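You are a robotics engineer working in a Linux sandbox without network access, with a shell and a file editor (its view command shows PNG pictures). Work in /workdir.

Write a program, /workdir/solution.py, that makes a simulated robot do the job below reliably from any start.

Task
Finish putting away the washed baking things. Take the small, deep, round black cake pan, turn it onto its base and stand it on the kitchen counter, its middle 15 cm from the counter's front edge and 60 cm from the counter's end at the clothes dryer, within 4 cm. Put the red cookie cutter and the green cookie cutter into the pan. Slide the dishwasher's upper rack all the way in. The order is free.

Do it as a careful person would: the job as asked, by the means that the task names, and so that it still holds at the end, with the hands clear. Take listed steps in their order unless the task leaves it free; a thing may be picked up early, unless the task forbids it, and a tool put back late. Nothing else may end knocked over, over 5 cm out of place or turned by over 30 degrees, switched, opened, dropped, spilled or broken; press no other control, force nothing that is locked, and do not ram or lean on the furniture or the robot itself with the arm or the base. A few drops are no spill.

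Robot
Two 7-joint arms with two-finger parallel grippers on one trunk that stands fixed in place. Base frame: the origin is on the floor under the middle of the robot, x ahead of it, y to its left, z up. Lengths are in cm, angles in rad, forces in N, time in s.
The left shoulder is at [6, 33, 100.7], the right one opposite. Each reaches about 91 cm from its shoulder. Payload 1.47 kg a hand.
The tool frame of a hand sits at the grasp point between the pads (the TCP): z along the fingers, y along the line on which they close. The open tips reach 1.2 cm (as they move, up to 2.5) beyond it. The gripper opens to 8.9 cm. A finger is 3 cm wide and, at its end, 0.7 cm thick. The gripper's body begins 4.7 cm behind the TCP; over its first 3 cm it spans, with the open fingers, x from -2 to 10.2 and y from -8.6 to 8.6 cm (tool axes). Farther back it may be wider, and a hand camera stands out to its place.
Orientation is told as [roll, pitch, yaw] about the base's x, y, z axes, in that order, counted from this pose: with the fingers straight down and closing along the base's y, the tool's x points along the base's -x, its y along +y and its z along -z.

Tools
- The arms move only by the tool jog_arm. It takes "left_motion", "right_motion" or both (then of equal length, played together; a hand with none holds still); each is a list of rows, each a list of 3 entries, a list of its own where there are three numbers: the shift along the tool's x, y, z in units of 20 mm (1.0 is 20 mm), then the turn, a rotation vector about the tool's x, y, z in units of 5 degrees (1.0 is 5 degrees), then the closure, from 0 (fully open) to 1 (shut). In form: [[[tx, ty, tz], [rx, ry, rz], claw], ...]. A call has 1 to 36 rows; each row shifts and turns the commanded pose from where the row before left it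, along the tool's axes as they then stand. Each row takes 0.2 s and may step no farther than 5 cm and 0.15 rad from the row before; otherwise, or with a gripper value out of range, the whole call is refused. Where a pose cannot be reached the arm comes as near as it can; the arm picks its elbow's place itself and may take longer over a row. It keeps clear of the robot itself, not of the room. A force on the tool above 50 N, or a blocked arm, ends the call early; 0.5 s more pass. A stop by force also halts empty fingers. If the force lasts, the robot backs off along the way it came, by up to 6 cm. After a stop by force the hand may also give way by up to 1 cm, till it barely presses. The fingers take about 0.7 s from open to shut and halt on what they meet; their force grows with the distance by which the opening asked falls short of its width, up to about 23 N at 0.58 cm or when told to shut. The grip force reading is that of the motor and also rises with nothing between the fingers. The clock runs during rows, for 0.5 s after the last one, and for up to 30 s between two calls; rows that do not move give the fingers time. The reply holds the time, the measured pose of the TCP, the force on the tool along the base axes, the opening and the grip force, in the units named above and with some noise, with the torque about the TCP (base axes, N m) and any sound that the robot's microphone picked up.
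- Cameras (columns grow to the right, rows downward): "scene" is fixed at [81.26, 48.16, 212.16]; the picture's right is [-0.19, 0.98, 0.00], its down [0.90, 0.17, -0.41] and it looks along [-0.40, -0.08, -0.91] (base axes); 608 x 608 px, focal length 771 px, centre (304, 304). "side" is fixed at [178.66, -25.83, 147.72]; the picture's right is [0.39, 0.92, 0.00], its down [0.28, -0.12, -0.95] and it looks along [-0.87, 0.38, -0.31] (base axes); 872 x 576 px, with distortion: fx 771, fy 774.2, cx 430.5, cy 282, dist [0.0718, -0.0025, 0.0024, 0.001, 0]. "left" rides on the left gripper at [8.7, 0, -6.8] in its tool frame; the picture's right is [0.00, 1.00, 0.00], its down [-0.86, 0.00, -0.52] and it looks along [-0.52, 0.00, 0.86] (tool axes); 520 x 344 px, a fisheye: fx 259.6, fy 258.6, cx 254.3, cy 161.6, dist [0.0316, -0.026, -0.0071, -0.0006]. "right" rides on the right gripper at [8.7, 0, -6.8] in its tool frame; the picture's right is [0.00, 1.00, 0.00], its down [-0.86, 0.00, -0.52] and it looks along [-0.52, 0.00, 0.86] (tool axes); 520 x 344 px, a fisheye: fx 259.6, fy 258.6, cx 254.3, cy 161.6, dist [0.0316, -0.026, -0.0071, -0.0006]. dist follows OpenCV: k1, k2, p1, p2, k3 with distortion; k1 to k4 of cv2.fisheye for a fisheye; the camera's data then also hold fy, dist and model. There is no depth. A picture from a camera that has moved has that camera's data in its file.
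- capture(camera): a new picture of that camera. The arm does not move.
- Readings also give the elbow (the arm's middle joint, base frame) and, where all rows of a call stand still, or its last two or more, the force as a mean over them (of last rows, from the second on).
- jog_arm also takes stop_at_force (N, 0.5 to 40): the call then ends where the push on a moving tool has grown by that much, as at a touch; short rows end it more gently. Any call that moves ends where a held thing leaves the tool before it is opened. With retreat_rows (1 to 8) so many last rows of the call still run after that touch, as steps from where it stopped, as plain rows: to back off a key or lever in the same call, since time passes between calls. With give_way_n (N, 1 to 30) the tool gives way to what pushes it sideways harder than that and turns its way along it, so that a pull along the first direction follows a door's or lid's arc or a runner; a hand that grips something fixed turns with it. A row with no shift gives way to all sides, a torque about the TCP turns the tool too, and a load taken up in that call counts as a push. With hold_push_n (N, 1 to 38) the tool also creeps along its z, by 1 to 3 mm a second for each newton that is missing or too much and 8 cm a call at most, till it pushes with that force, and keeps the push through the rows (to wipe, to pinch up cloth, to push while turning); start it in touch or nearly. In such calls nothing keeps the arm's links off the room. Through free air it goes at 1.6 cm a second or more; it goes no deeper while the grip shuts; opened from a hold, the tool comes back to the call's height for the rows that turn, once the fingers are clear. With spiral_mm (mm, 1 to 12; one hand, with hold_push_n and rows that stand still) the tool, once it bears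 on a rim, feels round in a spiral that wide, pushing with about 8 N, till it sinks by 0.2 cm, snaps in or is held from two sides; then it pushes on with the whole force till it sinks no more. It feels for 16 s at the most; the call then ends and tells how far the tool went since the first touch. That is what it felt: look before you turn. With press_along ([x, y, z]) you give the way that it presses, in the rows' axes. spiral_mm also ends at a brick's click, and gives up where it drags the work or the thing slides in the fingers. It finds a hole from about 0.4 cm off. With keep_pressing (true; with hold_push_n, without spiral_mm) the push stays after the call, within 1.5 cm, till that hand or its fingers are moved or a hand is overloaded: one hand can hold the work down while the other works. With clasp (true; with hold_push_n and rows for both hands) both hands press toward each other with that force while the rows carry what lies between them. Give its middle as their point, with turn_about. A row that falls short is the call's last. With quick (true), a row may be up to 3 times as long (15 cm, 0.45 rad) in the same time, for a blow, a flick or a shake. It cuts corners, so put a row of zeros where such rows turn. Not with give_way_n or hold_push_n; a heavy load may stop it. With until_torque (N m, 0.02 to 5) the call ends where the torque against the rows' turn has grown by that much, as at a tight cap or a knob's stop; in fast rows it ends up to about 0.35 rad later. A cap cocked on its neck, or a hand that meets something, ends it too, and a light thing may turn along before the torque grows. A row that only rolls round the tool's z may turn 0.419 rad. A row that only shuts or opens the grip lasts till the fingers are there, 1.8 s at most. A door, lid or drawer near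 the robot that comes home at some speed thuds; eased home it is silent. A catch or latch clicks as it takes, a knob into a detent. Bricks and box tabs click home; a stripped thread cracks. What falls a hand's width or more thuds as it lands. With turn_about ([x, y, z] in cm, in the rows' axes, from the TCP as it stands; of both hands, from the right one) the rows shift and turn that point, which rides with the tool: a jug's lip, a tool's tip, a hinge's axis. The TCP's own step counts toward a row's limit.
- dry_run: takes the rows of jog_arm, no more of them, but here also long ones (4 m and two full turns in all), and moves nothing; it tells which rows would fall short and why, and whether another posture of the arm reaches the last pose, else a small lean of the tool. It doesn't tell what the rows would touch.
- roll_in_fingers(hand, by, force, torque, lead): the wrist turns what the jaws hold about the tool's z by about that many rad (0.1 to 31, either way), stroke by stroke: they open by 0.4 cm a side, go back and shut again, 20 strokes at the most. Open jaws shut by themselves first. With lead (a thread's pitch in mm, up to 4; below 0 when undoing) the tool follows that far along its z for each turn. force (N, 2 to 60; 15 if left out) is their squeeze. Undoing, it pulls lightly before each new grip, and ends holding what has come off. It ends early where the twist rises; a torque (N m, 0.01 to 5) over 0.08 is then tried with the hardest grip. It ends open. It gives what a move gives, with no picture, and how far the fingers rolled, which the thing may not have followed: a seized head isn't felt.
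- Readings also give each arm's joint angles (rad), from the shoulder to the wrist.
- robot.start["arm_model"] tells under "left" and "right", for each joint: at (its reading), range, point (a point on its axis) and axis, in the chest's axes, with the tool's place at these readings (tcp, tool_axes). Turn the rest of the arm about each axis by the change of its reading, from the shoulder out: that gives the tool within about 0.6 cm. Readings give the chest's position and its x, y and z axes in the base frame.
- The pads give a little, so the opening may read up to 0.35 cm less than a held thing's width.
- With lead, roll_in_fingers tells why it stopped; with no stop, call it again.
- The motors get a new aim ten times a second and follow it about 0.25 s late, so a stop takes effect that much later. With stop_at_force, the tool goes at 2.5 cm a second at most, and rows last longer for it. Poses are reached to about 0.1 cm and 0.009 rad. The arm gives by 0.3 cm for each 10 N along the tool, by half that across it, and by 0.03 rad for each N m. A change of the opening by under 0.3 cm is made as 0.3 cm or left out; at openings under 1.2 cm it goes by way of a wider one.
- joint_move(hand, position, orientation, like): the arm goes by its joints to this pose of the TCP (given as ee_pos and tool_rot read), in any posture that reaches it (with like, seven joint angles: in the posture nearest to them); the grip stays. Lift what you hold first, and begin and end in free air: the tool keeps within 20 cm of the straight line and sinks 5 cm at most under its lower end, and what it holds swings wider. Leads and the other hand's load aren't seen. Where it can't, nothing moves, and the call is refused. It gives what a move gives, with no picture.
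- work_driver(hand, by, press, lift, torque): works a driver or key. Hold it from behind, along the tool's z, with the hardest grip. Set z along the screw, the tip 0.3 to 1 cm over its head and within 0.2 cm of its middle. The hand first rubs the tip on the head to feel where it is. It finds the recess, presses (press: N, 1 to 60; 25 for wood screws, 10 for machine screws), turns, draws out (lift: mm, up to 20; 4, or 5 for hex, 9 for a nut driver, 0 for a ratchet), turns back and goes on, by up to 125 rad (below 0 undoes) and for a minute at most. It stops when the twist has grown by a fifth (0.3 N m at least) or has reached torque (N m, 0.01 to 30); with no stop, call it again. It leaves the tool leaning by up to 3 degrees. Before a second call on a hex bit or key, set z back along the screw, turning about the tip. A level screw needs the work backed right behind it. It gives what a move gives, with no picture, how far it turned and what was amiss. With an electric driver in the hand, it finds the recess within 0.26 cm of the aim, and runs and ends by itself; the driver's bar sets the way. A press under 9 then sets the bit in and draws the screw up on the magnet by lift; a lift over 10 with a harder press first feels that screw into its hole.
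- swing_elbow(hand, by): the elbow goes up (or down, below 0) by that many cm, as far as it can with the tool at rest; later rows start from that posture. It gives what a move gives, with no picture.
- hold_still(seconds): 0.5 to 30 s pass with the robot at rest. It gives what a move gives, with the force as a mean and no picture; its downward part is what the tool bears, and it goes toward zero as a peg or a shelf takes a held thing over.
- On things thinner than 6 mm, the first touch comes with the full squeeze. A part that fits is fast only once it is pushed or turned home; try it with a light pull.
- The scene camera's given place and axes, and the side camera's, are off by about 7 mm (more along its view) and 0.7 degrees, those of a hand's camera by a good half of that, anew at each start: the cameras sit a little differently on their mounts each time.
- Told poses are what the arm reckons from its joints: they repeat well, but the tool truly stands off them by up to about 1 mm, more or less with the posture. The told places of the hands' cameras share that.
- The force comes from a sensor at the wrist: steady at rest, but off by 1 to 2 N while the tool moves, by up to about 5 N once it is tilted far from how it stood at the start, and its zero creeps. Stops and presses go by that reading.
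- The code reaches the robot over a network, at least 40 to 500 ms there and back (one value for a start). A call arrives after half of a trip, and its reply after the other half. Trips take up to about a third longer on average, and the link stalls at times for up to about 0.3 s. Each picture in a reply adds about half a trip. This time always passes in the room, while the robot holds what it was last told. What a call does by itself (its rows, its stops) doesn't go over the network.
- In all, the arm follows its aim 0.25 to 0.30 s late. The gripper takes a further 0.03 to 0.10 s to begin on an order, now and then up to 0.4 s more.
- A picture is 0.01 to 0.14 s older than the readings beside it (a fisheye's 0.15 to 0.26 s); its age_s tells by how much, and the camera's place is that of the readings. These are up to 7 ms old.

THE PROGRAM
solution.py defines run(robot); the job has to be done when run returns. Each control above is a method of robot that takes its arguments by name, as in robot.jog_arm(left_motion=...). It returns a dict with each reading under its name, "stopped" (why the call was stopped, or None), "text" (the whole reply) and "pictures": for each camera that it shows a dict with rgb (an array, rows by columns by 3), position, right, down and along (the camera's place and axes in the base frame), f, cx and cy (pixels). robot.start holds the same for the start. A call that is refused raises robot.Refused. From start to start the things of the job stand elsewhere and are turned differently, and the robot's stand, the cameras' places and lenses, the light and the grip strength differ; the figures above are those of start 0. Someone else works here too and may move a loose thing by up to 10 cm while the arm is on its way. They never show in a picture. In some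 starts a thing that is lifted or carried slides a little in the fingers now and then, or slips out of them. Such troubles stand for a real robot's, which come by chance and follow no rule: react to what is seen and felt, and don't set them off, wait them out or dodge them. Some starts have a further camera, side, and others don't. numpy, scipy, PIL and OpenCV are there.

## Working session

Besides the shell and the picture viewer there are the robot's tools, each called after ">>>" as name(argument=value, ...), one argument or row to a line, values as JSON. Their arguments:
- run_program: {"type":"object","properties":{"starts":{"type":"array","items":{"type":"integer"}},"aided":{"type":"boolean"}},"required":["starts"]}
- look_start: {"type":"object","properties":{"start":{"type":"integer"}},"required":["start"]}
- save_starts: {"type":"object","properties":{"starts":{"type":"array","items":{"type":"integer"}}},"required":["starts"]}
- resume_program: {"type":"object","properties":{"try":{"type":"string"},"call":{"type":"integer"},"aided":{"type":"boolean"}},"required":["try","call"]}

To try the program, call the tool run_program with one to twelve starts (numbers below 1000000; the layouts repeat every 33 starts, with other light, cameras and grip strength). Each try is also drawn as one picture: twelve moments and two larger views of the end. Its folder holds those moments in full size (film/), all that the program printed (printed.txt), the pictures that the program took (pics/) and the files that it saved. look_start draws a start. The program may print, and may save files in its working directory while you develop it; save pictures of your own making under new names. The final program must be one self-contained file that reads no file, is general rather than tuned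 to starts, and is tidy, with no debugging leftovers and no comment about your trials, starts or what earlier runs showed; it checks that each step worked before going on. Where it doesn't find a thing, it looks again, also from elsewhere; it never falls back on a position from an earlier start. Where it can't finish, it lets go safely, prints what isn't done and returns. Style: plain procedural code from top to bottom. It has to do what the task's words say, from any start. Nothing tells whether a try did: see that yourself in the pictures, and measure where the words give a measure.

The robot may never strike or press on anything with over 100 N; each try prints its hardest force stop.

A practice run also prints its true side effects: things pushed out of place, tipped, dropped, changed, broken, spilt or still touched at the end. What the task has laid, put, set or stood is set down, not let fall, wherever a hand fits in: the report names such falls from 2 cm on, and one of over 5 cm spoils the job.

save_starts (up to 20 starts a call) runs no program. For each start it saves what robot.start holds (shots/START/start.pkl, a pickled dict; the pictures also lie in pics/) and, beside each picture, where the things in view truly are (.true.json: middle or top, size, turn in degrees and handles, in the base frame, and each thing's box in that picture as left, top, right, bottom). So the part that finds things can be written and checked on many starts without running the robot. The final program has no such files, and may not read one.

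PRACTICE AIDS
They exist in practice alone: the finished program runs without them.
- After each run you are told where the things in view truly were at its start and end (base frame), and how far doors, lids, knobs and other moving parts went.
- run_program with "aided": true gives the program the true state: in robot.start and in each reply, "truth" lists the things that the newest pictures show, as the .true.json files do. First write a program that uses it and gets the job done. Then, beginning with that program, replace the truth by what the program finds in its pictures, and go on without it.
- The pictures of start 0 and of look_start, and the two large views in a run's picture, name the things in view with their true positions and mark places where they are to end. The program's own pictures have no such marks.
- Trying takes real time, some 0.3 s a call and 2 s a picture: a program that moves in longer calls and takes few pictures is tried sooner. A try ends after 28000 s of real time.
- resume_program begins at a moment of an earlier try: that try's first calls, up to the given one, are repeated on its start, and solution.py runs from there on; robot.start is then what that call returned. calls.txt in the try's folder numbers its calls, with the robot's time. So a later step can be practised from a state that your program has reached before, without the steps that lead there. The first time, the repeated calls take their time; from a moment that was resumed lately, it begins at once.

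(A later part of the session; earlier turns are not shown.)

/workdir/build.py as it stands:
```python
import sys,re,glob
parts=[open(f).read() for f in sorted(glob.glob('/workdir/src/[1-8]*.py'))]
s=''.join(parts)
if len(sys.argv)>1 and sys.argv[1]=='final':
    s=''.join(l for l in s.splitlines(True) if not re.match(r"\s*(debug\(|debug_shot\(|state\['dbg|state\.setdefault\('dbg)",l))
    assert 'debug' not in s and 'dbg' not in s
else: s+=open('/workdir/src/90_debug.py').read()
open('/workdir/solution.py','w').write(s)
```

```bash
cd /workdir && sed -n 800,1160p solution.py
```

```text
        grip(hand, 0)
    if carried_from and not holds(hand):
        start = shifted(tool_pose(hand), 7 * Z)
    elif carried_from:
        jog(hand, rows_through(hand, carried_from[:0:-1], 0, 1.5))
        touch(hand, carried_from[0], 5)
    if holds(hand):
        grip(hand, min(gap(hand) + 1.8, FULL_GAP))
    jog(hand, rows_through(hand, [start], state["opening"][hand], 1.5))


def free_spot(near, radius, keep_off):
    """The nearest place on the open counter where a thing of this radius is well clear of the boxes."""
    spots = grid(np.arange(-12, 28.0), np.arange(radius + 4, 26), COUNTER_Z + 0.5).reshape(-1, 3)
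    room = np.min([box_distance(spots, box) for box in FURNITURE[1:] + keep_off], 0) - radius
    return spots[np.argmin(np.linalg.norm(spots[:, :2] - near, axis=1) + 5 * np.maximum(0, 4.5 - room)), :2]


# ---------------------------------------------------------------- the pan

def is_standing():
    return state["pan"] is not None and state["pan"][0][2] > COUNTER_Z


def is_at_goal():
    return is_standing() and np.linalg.norm(state["pan"][0][:2] - GOAL) < 1.8


def is_in_pan(colour):
    return (is_standing() and colour in state["cutters"]
            and np.linalg.norm(state["cutters"][colour] - state["pan"][0][:2]) < PAN_BASE - 0.5)


def in_the_way():
    """The cutters that lie where the pan is to stand."""
    return [colour for colour, xy in state["cutters"].items()
            if np.linalg.norm(xy - GOAL) < PAN_RIM + CUTTER_REACH + 1.2 and not is_in_pan(colour)]


def carried(pose, pan, target, spin=0.0):
    """The tool's pose that brings the pan, held at this pose, level to the target, spun by so many degrees."""
    centre, axis = pan
    level = turn(Z, spin) @ Rotation.align_vectors([Z], [axis])[0].as_matrix()
    return target + level @ (pose[0] - centre), level @ pose[1]


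def rim_grip(pan, radial, slant, side):
    """The pose that pinches the pan's wall in this direction, slanted within the wall's plane."""
    centre, axis = pan
    radial = frame(axis, radial)[:, 0]
    wall = unit((PAN_BASE - PAN_RIM) * radial - PAN_DEPTH * axis)
    axes = frame(wall, side * np.cross(radial, axis)) @ turn(Y, side * slant)
    rim = centre + axis * PAN_DEPTH / 2 + radial * (PAN_RIM - 0.1)
    corner = 1.3 * np.cos(np.radians(slant)) + 1.4 * abs(np.sin(np.radians(slant)))
    return rim + wall * (3.1 - corner) - 1.2 * axes[:, 2], axes


def pan_way(pan, grasp, spin, xy):
    """Poses from the grasp on: lifted, level above the counter's height, over the place xy and on it."""
    centre, goal = pan[0], on_counter(xy, PAN_DEPTH / 2)
    if centre[2] > COUNTER_Z:
        lifted = level = centre + 3 * Z
    else:
        lifted = np.array([centre[0], min(centre[1], -11), RACK_TOP + PAN_RIM + 1])
        level = np.array([centre[0] - 22, min(centre[1], -12), goal[2] + 5])
    return [shifted(grasp, lifted - centre), carried(grasp, pan, level),
            carried(grasp, pan, goal + 3 * Z, spin), carried(grasp, pan, goal, spin)]


def stand_pan():
    """Pinches the pan's wall, turns the pan onto its base and stands it at the goal."""
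    pan = state["pan"]
    on_edge, in_rack = pan[1][2] < 0.5, not is_standing()
    options = []
    for clock in range(-30, 46, 15) if on_edge else range(0, 360, 30):
        radial = turn(pan[1], clock) @ (Z if on_edge else X)
        for slant in (0, -15, 15, -30, 30, -45):
            for side in (-1, 1):
                grasp = rim_grip(pan, radial, slant, side)
                cost = (slant / 25) ** 2 + on_edge * (clock / 50) ** 2 + 3 * max(0, 1 - finger_room(grasp, RIM_GAP))
                for spin in (0, -30, 30):
                    poses = [backed_off(grasp, 9), grasp, *pan_way(pan, grasp, spin, GOAL)]
                    options.append((cost + abs(spin) / 100, poses, (radial, slant, side, spin)))
    hand, (radial, slant, side, spin) = go_to_best(options, RIM_GAP, room_boxes(), "the pan")

    inside = [colour for colour in COLOURS if is_in_pan(colour)]
    state.update(pan=None, to_check=None if in_rack else pan[0][:2])
    if in_rack:
        seen, score = fit_pan(look(hand), pan, [1.5, 1.5, 0.7 * on_edge], 0.06 * on_edge)
        if score < 0.45 or np.linalg.norm(seen[0] - pan[0]) > 3.5:
            raise Trouble("the pan is not where it was")
        pan = seen
    grasp = rim_grip(pan, radial, slant, side)
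    begin_work(hand)
    glide(hand, [backed_off(grasp, 5)])
    if touch(hand, grasp, 4) and np.linalg.norm(tool_pose(hand)[0] - grasp[0]) > 1.0:
        raise Trouble("the fingers met something on their way over the pan's wall")
    grip(hand, 0)
    if not 0.15 < gap(hand) < 1.2:
        raise Trouble("the fingers did not close on the pan's wall")
    for colour in inside:
        del state["cutters"][colour]
    lifted, level, _, _ = pan_way(pan, grasp, spin, GOAL)
    carry(hand, [lifted], 1.2)
    carry(hand, [level], 2)

    if in_rack:
        note_cutters(look("scene"))
    xy = free_spot(GOAL, PAN_RIM, cutter_boxes()) if in_the_way() else GOAL
    _, _, over, down = pan_way(pan, grasp, spin, xy)
    state["to_check"] = xy
    carry(hand, [over], 2)
    state["trail"].append(over)
    if not touch(hand, shifted(down, -2.5 * Z), 4, 0.3):
        raise Trouble("the pan did not meet the counter")
    grip(hand, 2.4)
    state.update(pan=(on_counter(xy, PAN_DEPTH / 2), Z), working=None)
    back = backed_off(tool_pose(hand), 4)
    glide(hand, [back, shifted(back, 6 * Z)], 1.5)


# ---------------------------------------------------------------- the cutters

def cutter_pose(axes, lean, xy, height):
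    """The pose with these axes that has a cutter, taken at this lean, at xy with its lowest corner at this height."""
    level = upright(0, lean).T
    up, tip = level[:, 2], tip_length(CUTTER_WIDTH)
    grasped = np.array([-1.0 * np.clip(up[0] / 0.4, -1, 1), 0, tip])
    foot = grasped - up * (grasped[0] * up[0] + 1.35 * abs(up[0]) + 0.2)
    place = on_counter(xy, height) - axes @ foot
    return place + Z * CUTTER_WIDTH / 2 * abs((axes @ level[:, 0])[2]), axes


def grasp_options(colour, yaws, leans):
    """Ways to take a cutter between the fingers, as (cost, pose, yaw, lean)."""
    options = []
    for yaw in yaws:
        for lean in leans:
            pose = cutter_pose(upright(yaw, lean), lean, state["cutters"][colour], 0)
            room = finger_room(pose, CUTTER_GAP, colour)
            if room > 0.1:
                options.append(((lean / 18) ** 2 + 2 * max(0, 1.8 - room), pose, yaw, lean))
    return options


def close_on_cutter(hand, pose):
    """Lowers the open fingers round a cutter and shuts them, drawing back as far as their tips swing down."""
    openings = np.linspace(CUTTER_GAP, CUTTER_WIDTH, 10)
    swings = np.diff(tip_length(openings)).tolist()
    low = backed_off(pose, -sum(swings))
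    if touch(hand, low, 4) and tool_pose(hand)[0][2] > low[0][2] + 0.4:
        raise Trouble("a finger came down on something")
    jog(hand, [[[0, 0, -back / 2], [0, 0, 0], closure(opening)] for back, opening in zip(swings, openings[1:])])
    grip(hand, 0)
    if not CUTTER_WIDTH - 1 < gap(hand) < 2 * CUTTER_REACH + 0.4:
        raise Trouble("the fingers did not close on the cutter")


def take_cutter(colour, toward):
    """Grips a cutter so that it can be carried toward this place. Gives the hand and the grip's yaw and lean."""
    xy = state["cutters"][colour]
    options = []
    for cost, pose, yaw, lean in grasp_options(colour, range(0, 360, 15), (0, -15, 15, -30, 30, -42, 42)):
        for spin in (0, -40, 40):
            there = cutter_pose(upright(yaw + spin, lean), lean, toward, 6)
            poses = [backed_off(pose, 9), pose, shifted(pose, 5 * Z), there]
            options.append((cost + abs(spin) / 200, poses, (yaw, lean)))
    boxes = room_boxes() + pan_boxes()
    hand, (yaw, lean) = go_to_best(options, CUTTER_GAP, boxes, f"the {colour} cutter")
    if colour not in note_cutters(look(hand)):
        del state["cutters"][colour]
    if (colour not in state["cutters"] or np.linalg.norm(state["cutters"][colour] - xy) > 3
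            or not grasp_options(colour, [yaw], [lean])):
        raise Trouble(f"the {colour} cutter is not where it was")

    pose = cutter_pose(upright(yaw, lean), lean, state["cutters"][colour], 0)
    begin_work(hand)
    glide(hand, [shifted(pose, 2 * Z)])
    close_on_cutter(hand, pose)

    # A grip from corner to corner may twist out, so the fingers try other directions.
    tried = [yaw]
    while gap(hand) > CUTTER_WIDTH + 0.6 and len(tried) < 4:
        options = []
        for cost, turned, new_yaw, _ in grasp_options(colour, tried[0] + np.arange(-67.5, 68, 7.5), [lean]):
            news = min(abs((new_yaw - old + 45) % 90 - 45) for old in tried)
            if news > 14:
                poses = [shifted(pose, 2 * Z), shifted(turned, 2 * Z), turned, shifted(turned, 5 * Z)]
                options.append((cost - news / 6 + abs(new_yaw - yaw) / 100, poses, new_yaw))
        ways = plan([hand], options, CUTTER_GAP, boxes, from_here=True)
        if not ways:
            break
        (*above, pose, _), yaw = ways[0][3:]
        tried.append(yaw)
        grip(hand, CUTTER_GAP)
        glide(hand, above, 2)
        close_on_cutter(hand, pose)
    return hand, yaw, lean


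def spots_in_pan(colour):
    """Places on the pan's floor for a cutter: across from the other one if that is there."""
    centre = state["pan"][0][:2]
    taken = [state["cutters"][name] for name in COLOURS if name != colour and is_in_pan(name)]
    ways = circle(12)
    if taken:
        ways = np.array([(turn(Z, angle) @ unit([*(centre - taken[0]), 1e-6]))[:2] for angle in (0, -12, 12)])
    return centre + 3.5 * ways


def spare_spot(colour):
    """A free place for a cutter on the open counter, beside the pan's goal."""
    goal_box = (GOAL[0], GOAL[0], GOAL[1], GOAL[1], COUNTER_Z, COUNTER_Z + PAN_DEPTH, PAN_RIM)
    keep_off = [goal_box] + pan_boxes() + cutter_boxes(colour)
    return free_spot((state["cutters"][colour] + GOAL) / 2, CUTTER_REACH, keep_off)


def ways_down(hand, colour, yaw, lean, spots):
    """Ways to lift the held cutter and lower it onto a spot. A choice is the spot and the cutter's height over it."""
    height = PAN_DEPTH + 0.9 if is_standing() else 3.2
    lifted, opening = shifted(tool_pose(hand), height * Z), gap(hand) + 1.0
    options = []
    for xy in spots:
        for spin in range(-165, 166, 15):
            for tilt in {0, min(abs(lean), 12), min(abs(lean), 24)}:
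                axes = upright(yaw + spin, lean - tilt * np.sign(lean))
                over, down = cutter_pose(axes, lean, xy, height), cutter_pose(axes, lean, xy, 0.3)
                room = min(finger_room(shifted(down, rise * Z), opening, colour) for rise in (0, 2))
                options.append((abs(spin) / 90 + (tilt / 15) ** 2 + 8 * max(0, 1 - room), [lifted, over, down],
                                (xy, height + CUTTER_WIDTH / 2 * np.sin(np.radians(tilt)))))
    return plan([hand], sorted(options, key=lambda option: option[0])[:200], opening, room_boxes(), from_here=True)


def move_cutter(colour, spots):
    """Takes a cutter and sets it down on one of these spots or, if none can be reached, on a spare one."""
    hand, yaw, lean = take_cutter(colour, np.mean(spots, 0))
    ways = ways_down(hand, colour, yaw, lean, spots) or ways_down(hand, colour, yaw, lean, [spare_spot(colour)])
    if not ways:
        raise Trouble(f"the {hand} arm has no clear way with the {colour} cutter")
    (lifted, over, down), (xy, height) = ways[0][3:]
    del state["cutters"][colour]
    state["to_check"] = state["pan"][0][:2] if is_standing() else xy
    carry(hand, [lifted, over], 2)

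    # The cutter may have rolled or slid between the fingers, so the hand makes up for where it shows.
    held_at, opening = spot_cutter(look(hand), colour, height), gap(hand) + 1.0
    error = np.zeros(3) if held_at is None else np.append(held_at - xy, 0)
    if 0.3 < np.linalg.norm(error) < 2.5 and finger_room(shifted(down, -error), opening, colour) > 0.3:
        over, down = shifted(over, -error), shifted(down, -error)
        carry(hand, [over], 1)

    state["trail"].append(over)
    touch(hand, shifted(down, -1.0 * Z), 3)
    if not holds(hand) or tool_pose(hand)[0][2] > down[0][2] + CUTTER_HEIGHT + 0.6:
        raise Trouble(f"the {colour} cutter did not come down where it should")
    glide(hand, [shifted(tool_pose(hand), 0.15 * Z)], 0.5)
    grip(hand, opening)
    state["cutters"][colour] = xy
    glide(hand, [shifted(over, 3 * Z)], 1.5)
    state["working"] = None


def clear_goal(colour):
    move_cutter(colour, [spare_spot(colour)])


def fill_pan(colour):
    move_cutter(colour, spots_in_pan(colour))


# ---------------------------------------------------------------- the rack

def rack_pose(along, axes, y):
    """The pose that has the shut finger tips at the height of the rack's top wire."""
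    return np.array([along, y, RACK_TOP]) - tip_length(0) * axes[:, 2], axes


def push_rack():
    """Pushes the rack's top wire with the shut finger tips, and eases it home until its stop is felt."""
    options = []
    for along in np.linspace(RACK_SIDES[0] + 10, RACK_SIDES[1] - 10, 5):
        for yaw in (0, -20, 20):
            for roll in (0, -30, 30):
                axes = frame(turn(Z, yaw) @ turn(X, -10) @ Y, -Z) @ turn(Z, roll)
                cost = abs(yaw) / 15 + abs(roll) / 30 + abs(along - np.mean(RACK_SIDES)) / 20
                options.append((cost, [rack_pose(along, axes, y) for y in (RACK_OUT - 4, RACK_SHUT)], (along, axes)))
    hand, place = go_to_best(options, 0, FURNITURE + pan_boxes(), "the rack")
    state["to_check"] = state["pan"][0][:2]
    glide(hand, [rack_pose(*place, RACK_OUT - 4)], 1)
    begin_work(hand)
    if not touch(hand, rack_pose(*place, RACK_SHUT + 2), 3):
        raise Trouble("the fingers did not meet the rack")
    near_home = rack_pose(*place, RACK_SHUT - 2.5)
    left = near_home[0][1] - tool_pose(hand)[0][1]
    if left > 3 and (touch(hand, shifted(near_home, (3 - left) * Y), 38) or touch(hand, near_home, 15, 0.5)):
        raise Trouble("the rack met something on its way in")
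    felt = touch(hand, rack_pose(*place, RACK_SHUT + 2.5), 10, 0.06)
    if not felt or tool_pose(hand)[0][1] < near_home[0][1] + 0.5:
        raise Trouble("the rack did not come home")
    state["rack_shut"] = True
    glide(hand, [rack_pose(*place, RACK_SHUT - 18)])
    state["working"] = None


# ---------------------------------------------------------------- the job

def not_done():
    parts = [] if is_at_goal() else ["the pan does not stand at its place"]
    parts += [f"the {colour} cutter is not in the pan" for colour in COLOURS if not is_in_pan(colour)]
    return parts + ([] if state["rack_shut"] else ["the upper rack is not in"])


def open_steps():
    """The steps that are left and can be taken now, in their order, each as a function with its arguments."""
    cutters = state["cutters"]
    steps = [(check_counter,)] if state["to_check"] is not None else []
    if state["pan"] is None:
        return steps + [(find_pan,)]
    steps += [(find_cutter, colour) for colour in COLOURS if colour not in cutters]
    if not is_at_goal():
        steps += [(clear_goal, colour) for colour in in_the_way()] + [(stand_pan,)]
    if is_standing():
        nearest_first = sorted(cutters, key=lambda colour: np.linalg.norm(cutters[colour] - GOAL))
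        steps += [(fill_pan, colour) for colour in nearest_first if not is_in_pan(colour)]
        steps += [] if state["rack_shut"] else [(push_rack,)]
    return steps


def run(robot):
    arms = {hand: {key: np.array(value, float) for key, value in robot.start["arm_model"][hand].items()}
            for hand in HANDS}
    state.update(robot=robot, reading=robot.start, arms=arms, origin=np.zeros(3), axes=np.eye(3), mounts={},
                 opening=dict.fromkeys(HANDS, FULL_GAP), end_found=False, rack_shut=False, pan=None, cutters={},
                 working=None, to_check=None)
    state["rest"] = {hand: joints(hand) for hand in HANDS}
    failed = []
    try:
        find_room()
        for _ in range(MOST_STEPS):
            steps = [step for step in open_steps() if failed.count(step) < MOST_FAILURES]
            if not steps:
                break
            action, *arguments = steps[0]
            try:
                action(*arguments)
            except (Trouble, robot.Refused) as trouble:
                print("Trouble:", trouble)
                failed.append(steps[0])
                let_go()
        for hand in HANDS:
            park(hand)
    except (Trouble, robot.Refused) as trouble:
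        print("Trouble:", trouble)
    print("Not done: " + "; ".join(not_done()) if not_done() else "Done.")
```

```bash
cd /workdir && printf '\n\n' >> src/50_see.py && python3 build.py final && tail -c 200 solution.py | cat -A | tail -4 && grep -n -B4 "looking round" solution.py && python3 -m py_compile solution.py && cp solution.py /tmp/final_v1.py && (OMP_NUM_THREADS=1 timeout 500 python3 mock.py n 0 2>&1 | tail -8)
```

```text
        print("Trouble:", trouble)$
    print("Not done: " + "; ".join(not_done()) if not_done() else "Done.")$
$
$
625-    best = np.unravel_index(scores.argmax(), scores.shape)
626-    return points[best][:2] if scores[best] > 0.4 else None
627-
628-
629:# ---------------------------------------------------------------- looking round
== 0 [-17. -54.] 90 {'red': [13.0, 3.0], 'green': [26.0, 9.0]}
Done.
   v counter's end l 0 | v counter l 0 | v rack l 0 | pan l 0 (15, -1, 0) | v counter l 0 | red cutter l 0 (0,) | grip 1 4.8 | drop 2.47 | v counter l 0 | green cutter l 0 (-15,) | grip 4 4.8 | drop 3.21 | v counter l 0 | rack l 0 | v counter l 0 sim 202 cpu 30
```

```bash
cd /workdir && sed -i "s/    assert 'debug' not in s and 'dbg' not in s/    assert 'debug' not in s and 'dbg' not in s\n    s=s.rstrip()+'\\\\n'/" build.py && cat build.py && python3 build.py final && tail -c 100 solution.py | cat -A | tail -2 && cp solution.py /tmp/final_v1.py && md5sum solution.py
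```

```text
import sys,re,glob
parts=[open(f).read() for f in sorted(glob.glob('/workdir/src/[1-8]*.py'))]
s=''.join(parts)
if len(sys.argv)>1 and sys.argv[1]=='final':
    s=''.join(l for l in s.splitlines(True) if not re.match(r"\s*(debug\(|debug_shot\(|state\['dbg|state\.setdefault\('dbg)",l))
    assert 'debug' not in s and 'dbg' not in s
    s=s.rstrip()+'\n'
else: s+=open('/workdir/src/90_debug.py').read()
open('/workdir/solution.py','w').write(s)
int("Trouble:", trouble)$
    print("Not done: " + "; ".join(not_done()) if not_done() else "Done.")$
d27593f8e26014b33a8b03093b0edb8c  solution.py
```

>>> run_program(
  starts=[132,139,142,161,158,159],
)

```text
start 132: the program ran to its end; ended at 256 s after 113 calls; force stops 0; side effects: none; picture: runs/015_start132/film.png
truly, at the start (base frame, cm): cake pan middle [63.4, 41.0, 73.3], turned -90.0 degrees; left counter top [27.0, 67.0, 91.0], turned -90.0 degrees; cookie mold middle [30.0, 56.7, 91.6], turned 148.0 degrees; cookie mold middle [42.6, 63.0, 91.6], turned -45.0 degrees; upper dishwasher rack middle [55.6, 51.2, 67.5], slid to 36.0 (shut 0.0, open 38.0); cup size dial middle [52.8, 62.2, 113.2], turned to 60.0 degrees (shut 0.0, open 120.0); brewer lid middle [57.0, 68.5, 117.3], turned to -0.0 degrees (shut 0.0, open 80.0); brew button middle [61.0, 62.6, 113.2], slid to -0.0 (shut 0.0, open 0.3); pod coffee brewer middle [57.0, 77.5, 104.0], turned 0.0 degrees
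truly, at the end (base frame, cm): cake pan middle [16.8, 69.1, 93.1], turned -91.0 degrees; left counter top [27.0, 67.0, 91.0], turned -90.0 degrees; cookie mold middle [18.9, 68.1, 92.0], turned 150.0 degrees; cookie mold middle [13.3, 70.0, 92.0], turned 75.0 degrees; upper dishwasher rack middle [55.6, 87.2, 67.5], slid to -0.0 (shut 0.0, open 38.0); radio tuning knob middle [3.5, 82.8, 125.8], turned to 40.0 degrees (shut 0.0, open 240.0); cup size dial middle [52.8, 62.2, 113.2], turned to 60.0 degrees (shut 0.0, open 120.0); shaker lid middle [-7.5, 70.0, 109.9], turned -90.0 degrees; brewer lid middle [57.0, 68.5, 117.3], turned to -0.0 degrees (shut 0.0, open 80.0); shaker cup middle [-7.5, 70.0, 99.3], turned -90.0 degrees; bug lamp switch middle [30.3, 96.8, 118.2], turned to -0.0 degrees (shut 0.0, open 40.0); brew button middle [61.0, 62.6, 113.2], slid to -0.0 (shut 0.0, open 0.3); radio power button middle [-15.0, 83.4, 125.8], slid to -0.0 (shut 0.0, open 0.3); pod coffee brewer middle [57.0, 77.5, 104.0], turned 0.0 degrees
truly, parts that move: upper dishwasher rack slides from 0 (shut) to 380 (open) mm: 360 at the start, -0 to 360 on the way, -0 at the end; cup size dial turns from 0 (shut) to 120 (open) degrees: 60 at the start, 60 to 60 on the way, 60 at the end; brewer lid turns from 0 (shut) to 80 (open) degrees: -0 at the start, -0 to -0 on the way, -0 at the end; brew button slides from 0 (shut) to 3 (open) mm: -0 at the start, -0 to -0 on the way, -0 at the end; radio tuning knob turns from 0 (shut) to 240 (open) degrees: 40 at the start, 40 to 40 on the way, 40 at the end; radio power button slides from 0 (shut) to 3 (open) mm: -0 at the start, -0 to -0 on the way, -0 at the end; bug lamp switch turns from 0 (shut) to 40 (open) degrees: -0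 at the start, -0 to -0 on the way, -0 at the end; bug lamp tray slides from 0 (shut) to 60 (open) mm: 0 at the start, 0 to 0 on the way, 0 at the end
Done.

start 139: the program ran to its end; ended at 219 s after 108 calls; force stops 0; side effects: none; picture: runs/015_start139/film.png
truly, at the start (base frame, cm): cake pan middle [41.0, -63.4, 73.3], turned 180.0 degrees; left counter top [67.0, -27.0, 91.0], turned -180.0 degrees; cookie mold middle [61.4, -27.6, 91.6], turned 91.0 degrees; cookie mold middle [56.4, -53.2, 91.6], turned -36.0 degrees; upper dishwasher rack middle [51.2, -55.6, 67.5], slid to 36.0 (shut 0.0, open 38.0); cup size dial middle [62.2, -52.8, 113.2], turned to 60.0 degrees (shut 0.0, open 120.0); brew button middle [62.6, -61.0, 113.2], slid to -0.0 (shut 0.0, open 0.3); brewer lid middle [68.5, -57.0, 117.3], turned to -0.0 degrees (shut 0.0, open 80.0); shaker lid middle [70.0, 7.5, 109.9], turned -180.0 degrees; shaker cup middle [70.0, 7.5, 99.3], turned -180.0 degrees
truly, at the end (base frame, cm): cake pan middle [69.2, -17.6, 93.1], turned 178.0 degrees; left counter top [67.0, -27.0, 91.0], turned -180.0 degrees; cookie mold middle [69.3, -21.0, 92.0], turned 82.0 degrees; cookie mold middle [68.0, -13.9, 92.0], turned -73.0 degrees; upper dishwasher rack middle [87.2, -55.6, 67.5], slid to -0.0 (shut 0.0, open 38.0); brew button middle [62.6, -61.0, 113.2], slid to -0.0 (shut 0.0, open 0.3); cup size dial middle [62.2, -52.8, 113.2], turned to 60.0 degrees (shut 0.0, open 120.0)
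truly, parts that move: upper dishwasher rack slides from 0 (shut) to 380 (open) mm: 360 at the start, -0 to 360 on the way, -0 at the end; cup size dial turns from 0 (shut) to 120 (open) degrees: 60 at the start, 60 to 60 on the way, 60 at the end; brew button slides from 0 (shut) to 3 (open) mm: -0 at the start, -0 to -0 on the way, -0 at the end; brewer lid turns from 0 (shut) to 80 (open) degrees: -0 at the start, -0 to -0 on the way, -0 at the end; radio tuning knob turns from 0 (shut) to 240 (open) degrees: 40 at the start, 40 to 40 on the way, 40 at the end; radio power button slides from 0 (shut) to 3 (open) mm: -0 at the start, -0 to -0 on the way, -0 at the end; bug lamp switch turns from 0 (shut) to 40 (open) degrees: -0 at the start, -0 to -0 on the way, -0 at the end; bug lamp tray slides from 0 (shut) to 60 (open) mm: 0 at the start, 0 to 0 on the way, 0 at the end
Done.

start 142: the program ran to its end; ended at 251 s after 117 calls; force stops 0; side effects: none; picture: runs/015_start142/film.png
truly, at the start (base frame, cm): cake pan middle [70.3, -12.3, 73.3], turned -135.0 degrees; left counter top [62.9, 31.8, 91.0], turned -135.0 degrees; cookie mold middle [65.5, 28.8, 91.6], turned -153.0 degrees; cookie mold middle [75.1, 6.9, 91.6], turned 106.0 degrees; upper dishwasher rack middle [72.0, 0.5, 67.5], slid to 36.0 (shut 0.0, open 38.0); shaker lid middle [40.7, 58.3, 109.9], turned -135.0 degrees; shaker cup middle [40.7, 58.3, 99.3], turned -135.0 degrees; cup size dial middle [77.8, 10.2, 113.2], turned to 60.0 degrees (shut 0.0, open 120.0)
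truly, at the end (base frame, cm): cake pan middle [58.0, 40.3, 93.1], turned -136.0 degrees; left counter top [62.9, 31.8, 91.0], turned -135.0 degrees; cookie mold middle [55.3, 42.7, 92.0], turned -135.0 degrees; cookie mold middle [59.6, 38.6, 92.0], turned -137.0 degrees; upper dishwasher rack middle [97.4, 25.9, 67.5], slid to -0.0 (shut 0.0, open 38.0); shaker lid middle [40.7, 58.3, 109.9], turned -135.0 degrees; radio power button middle [44.8, 73.1, 125.8], slid to -0.0 (shut 0.0, open 0.3); drink mix tub middle [31.8, 67.2, 95.7], turned -90.0 degrees; shaker cup middle [40.7, 58.3, 99.3], turned -135.0 degrees; radio tuning knob middle [57.5, 59.6, 125.8], turned to 40.0 degrees (shut 0.0, open 240.0); soy sauce bottle middle [42.8, 84.5, 100.2], turned -85.0 degrees
truly, parts that move: upper dishwasher rack slides from 0 (shut) to 380 (open) mm: 360 at the start, -0 to 360 on the way, -0 at the end; cup size dial turns from 0 (shut) to 120 (open) degrees: 60 at the start, 60 to 60 on the way, 60 at the end; brew button slides from 0 (shut) to 3 (open) mm: -0 at the start, -0 to -0 on the way, -0 at the end; brewer lid turns from 0 (shut) to 80 (open) degrees: -0 at the start, -0 to -0 on the way, -0 at the end; glass cabinet right door turns from 0 (shut) to 105 (open) degrees: 0 at the start, 0 to 0 on the way, 0 at the end; glass cabinet left door turns from 0 (shut) to 105 (open) degrees: 0 at the start, 0 to 0 on the way, 0 at the end; bug lamp switch turns from 0 (shut) to 40 (open) degrees: -0 at the start, -0 to -0 on the way, -0 at the end; bug lamp tray slides from 0 (shut) to 60 (open) mm: 0 at the start, 0 to 0 on the way, 0 at the end
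Done.

start 161: the program ran to its end; ended at 225 s after 103 calls; force stops 0; side effects: none; picture: runs/015_start161/film.png
truly, at the start (base frame, cm): cake pan middle [41.0, -63.4, 73.3], turned 180.0 degrees; left counter top [67.0, -27.0, 91.0], turned 180.0 degrees; cookie mold middle [78.7, -35.6, 91.6], turned -101.0 degrees; cookie mold middle [57.9, -51.6, 91.6], turned 174.0 degrees; upper dishwasher rack middle [51.2, -55.6, 67.5], slid to 36.0 (shut 0.0, open 38.0); cup size dial middle [62.2, -52.8, 113.2], turned to 60.0 degrees (shut 0.0, open 120.0); brew button middle [62.6, -61.0, 113.2], slid to -0.0 (shut 0.0, open 0.3); shaker lid middle [70.0, 7.5, 109.9], turned 180.0 degrees; brewer lid middle [68.5, -57.0, 117.3], turned to -0.0 degrees (shut 0.0, open 80.0)
truly, at the end (base frame, cm): cake pan middle [69.9, -17.8, 93.1], turned 175.0 degrees; left counter top [67.0, -27.0, 91.0], turned 180.0 degrees; cookie mold middle [66.8, -16.0, 92.0], turned -123.0 degrees; cookie mold middle [73.2, -19.1, 92.0], turned -136.0 degrees; upper dishwasher rack middle [87.2, -55.6, 67.5], slid to -0.0 (shut 0.0, open 38.0); brew button middle [62.6, -61.0, 113.2], slid to -0.0 (shut 0.0, open 0.3); cup size dial middle [62.2, -52.8, 113.2], turned to 60.0 degrees (shut 0.0, open 120.0)
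truly, parts that move: upper dishwasher rack slides from 0 (shut) to 380 (open) mm: 360 at the start, -0 to 360 on the way, -0 at the end; cup size dial turns from 0 (shut) to 120 (open) degrees: 60 at the start, 60 to 60 on the way, 60 at the end; brew button slides from 0 (shut) to 3 (open) mm: -0 at the start, -0 to -0 on the way, -0 at the end; brewer lid turns from 0 (shut) to 80 (open) degrees: -0 at the start, -0 to -0 on the way, -0 at the end; radio power button slides from 0 (shut) to 3 (open) mm: -0 at the start, -0 to -0 on the way, -0 at the end; bug lamp switch turns from 0 (shut) to 40 (open) degrees: -0 at the start, -0 to -0 on the way, -0 at the end; bug lamp tray slides from 0 (shut) to 60 (open) mm: 0 at the start, 0 to 0 on the way, 0 at the end; towel chest top drawer slides from 0 (shut) to 370 (open) mm: 0 at the start, 0 to 0 on the way, 0 at the end
Done.

start 158: the program ran to its end; ended at 288 s after 145 calls; force stops 0; side effects: none; picture: runs/015_start158/film.png
truly, at the start (base frame, cm): cake pan middle [70.3, -19.4, 73.3], turned -135.0 degrees; left counter top [62.9, 24.7, 91.0], turned -135.0 degrees; cookie mold middle [75.4, -2.9, 91.6], turned -160.0 degrees; cookie mold middle [66.7, 32.0, 91.6], turned 127.0 degrees; upper dishwasher rack middle [72.0, -6.6, 67.5], slid to 36.0 (shut 0.0, open 38.0); shaker lid middle [40.7, 51.3, 109.9], turned -135.0 degrees; shaker cup middle [40.7, 51.3, 99.3], turned -135.0 degrees; radio tuning knob middle [57.5, 52.6, 125.8], turned to 40.0 degrees (shut 0.0, open 240.0); cup size dial middle [77.8, 3.1, 113.2], turned to 60.0 degrees (shut 0.0, open 120.0)
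truly, at the end (base frame, cm): cake pan middle [57.9, 32.9, 93.1], turned -169.0 degrees; left counter top [62.9, 24.7, 91.0], turned -135.0 degrees; cookie mold middle [59.8, 29.9, 92.0], turned -60.0 degrees; cookie mold middle [55.0, 35.8, 92.0], turned 135.0 degrees; upper dishwasher rack middle [97.4, 18.9, 67.5], slid to -0.0 (shut 0.0, open 38.0); radio power button middle [44.8, 66.0, 125.8], slid to -0.0 (shut 0.0, open 0.3); shaker lid middle [40.7, 51.3, 109.9], turned -135.0 degrees; drink mix tub middle [31.8, 60.1, 95.7], turned -90.0 degrees; shaker cup middle [40.7, 51.3, 99.3], turned -135.0 degrees; radio tuning knob middle [57.5, 52.6, 125.8], turned to 40.0 degrees (shut 0.0, open 240.0); soy sauce bottle middle [42.8, 77.4, 100.2], turned -85.0 degrees; air freshener can middle [38.9, 88.4, 103.0], turned -85.0 degrees
truly, parts that move: upper dishwasher rack slides from 0 (shut) to 380 (open) mm: 360 at the start, -0 to 360 on the way, -0 at the end; radio tuning knob turns from 0 (shut) to 240 (open) degrees: 40 at the start, 40 to 40 on the way, 40 at the end; cup size dial turns from 0 (shut) to 120 (open) degrees: 60 at the start, 60 to 60 on the way, 60 at the end; brew button slides from 0 (shut) to 3 (open) mm: -0 at the start, -0 to -0 on the way, -0 at the end; brewer lid turns from 0 (shut) to 80 (open) degrees: -0 at the start, -0 to -0 on the way, -0 at the end; bug lamp switch turns from 0 (shut) to 40 (open) degrees: -0 at the start, -0 to -0 on the way, -0 at the end; bug lamp tray slides from 0 (shut) to 60 (open) mm: 0 at the start, 0 to 0 on the way, 0 at the end; towel chest top drawer slides from 0 (shut) to 370 (open) mm: 0 at the start, 0 to 0 on the way, 0 at the end
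Done.

start 159: the program ran to its end; ended at 267 s after 133 calls; force stops 0; side effects: none; picture: runs/015_start159/film.png
truly, at the start (base frame, cm): cake pan middle [63.2, -12.3, 73.3], turned -135.0 degrees; left counter top [55.9, 31.8, 91.0], turned -135.0 degrees; cookie mold middle [67.4, 4.9, 91.6], turned 57.0 degrees; cookie mold middle [68.2, 31.1, 91.6], turned -157.0 degrees; upper dishwasher rack middle [64.9, 0.5, 67.5], slid to 36.0 (shut 0.0, open 38.0); shaker lid middle [33.6, 58.3, 109.9], turned -135.0 degrees; cup size dial middle [70.7, 10.2, 113.2], turned to 60.0 degrees (shut 0.0, open 120.0); radio tuning knob middle [50.4, 59.6, 125.8], turned to 40.0 degrees (shut 0.0, open 240.0); shaker cup middle [33.6, 58.3, 99.3], turned -135.0 degrees; brew button middle [76.8, 4.7, 113.2], slid to -0.0 (shut 0.0, open 0.3)
truly, at the end (base frame, cm): cake pan middle [51.0, 39.6, 93.1], turned -138.0 degrees; left counter top [55.9, 31.8, 91.0], turned -135.0 degrees; cookie mold middle [54.4, 40.5, 92.0], turned 13.0 degrees; cookie mold middle [47.5, 38.9, 92.0], turned -166.0 degrees; upper dishwasher rack middle [90.4, 26.0, 67.5], slid to -0.0 (shut 0.0, open 38.0); shaker lid middle [33.6, 58.3, 109.9], turned -135.0 degrees; radio power button middle [37.7, 73.1, 125.8], slid to -0.0 (shut 0.0, open 0.3); shaker cup middle [33.6, 58.3, 99.3], turned -135.0 degrees; drink mix tub middle [24.7, 67.2, 95.7], turned -90.0 degrees; radio tuning knob middle [50.4, 59.6, 125.8], turned to 40.0 degrees (shut 0.0, open 240.0); soy sauce bottle middle [35.7, 84.5, 100.2], turned -85.0 degrees; air freshener can middle [31.8, 95.5, 103.0], turned -85.0 degrees
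truly, parts that move: upper dishwasher rack slides from 0 (shut) to 380 (open) mm: 360 at the start, -0 to 360 on the way, -0 at the end; cup size dial turns from 0 (shut) to 120 (open) degrees: 60 at the start, 60 to 60 on the way, 60 at the end; radio tuning knob turns from 0 (shut) to 240 (open) degrees: 40 at the start, 40 to 40 on the way, 40 at the end; brew button slides from 0 (shut) to 3 (open) mm: -0 at the start, -0 to -0 on the way, -0 at the end; bug lamp switch turns from 0 (shut) to 40 (open) degrees: -0 at the start, -0 to -0 on the way, -0 at the end; brewer lid turns from 0 (shut) to 80 (open) degrees: -0 at the start, -0 to -0 on the way, -0 at the end; glass cabinet right door turns from 0 (shut) to 105 (open) degrees: 0 at the start, 0 to 0 on the way, 0 at the end; plate cabinet left door turns from 0 (shut) to 105 (open) degrees: 0 at the start, 0 to 0 on the way, 0 at the end
Done.
```

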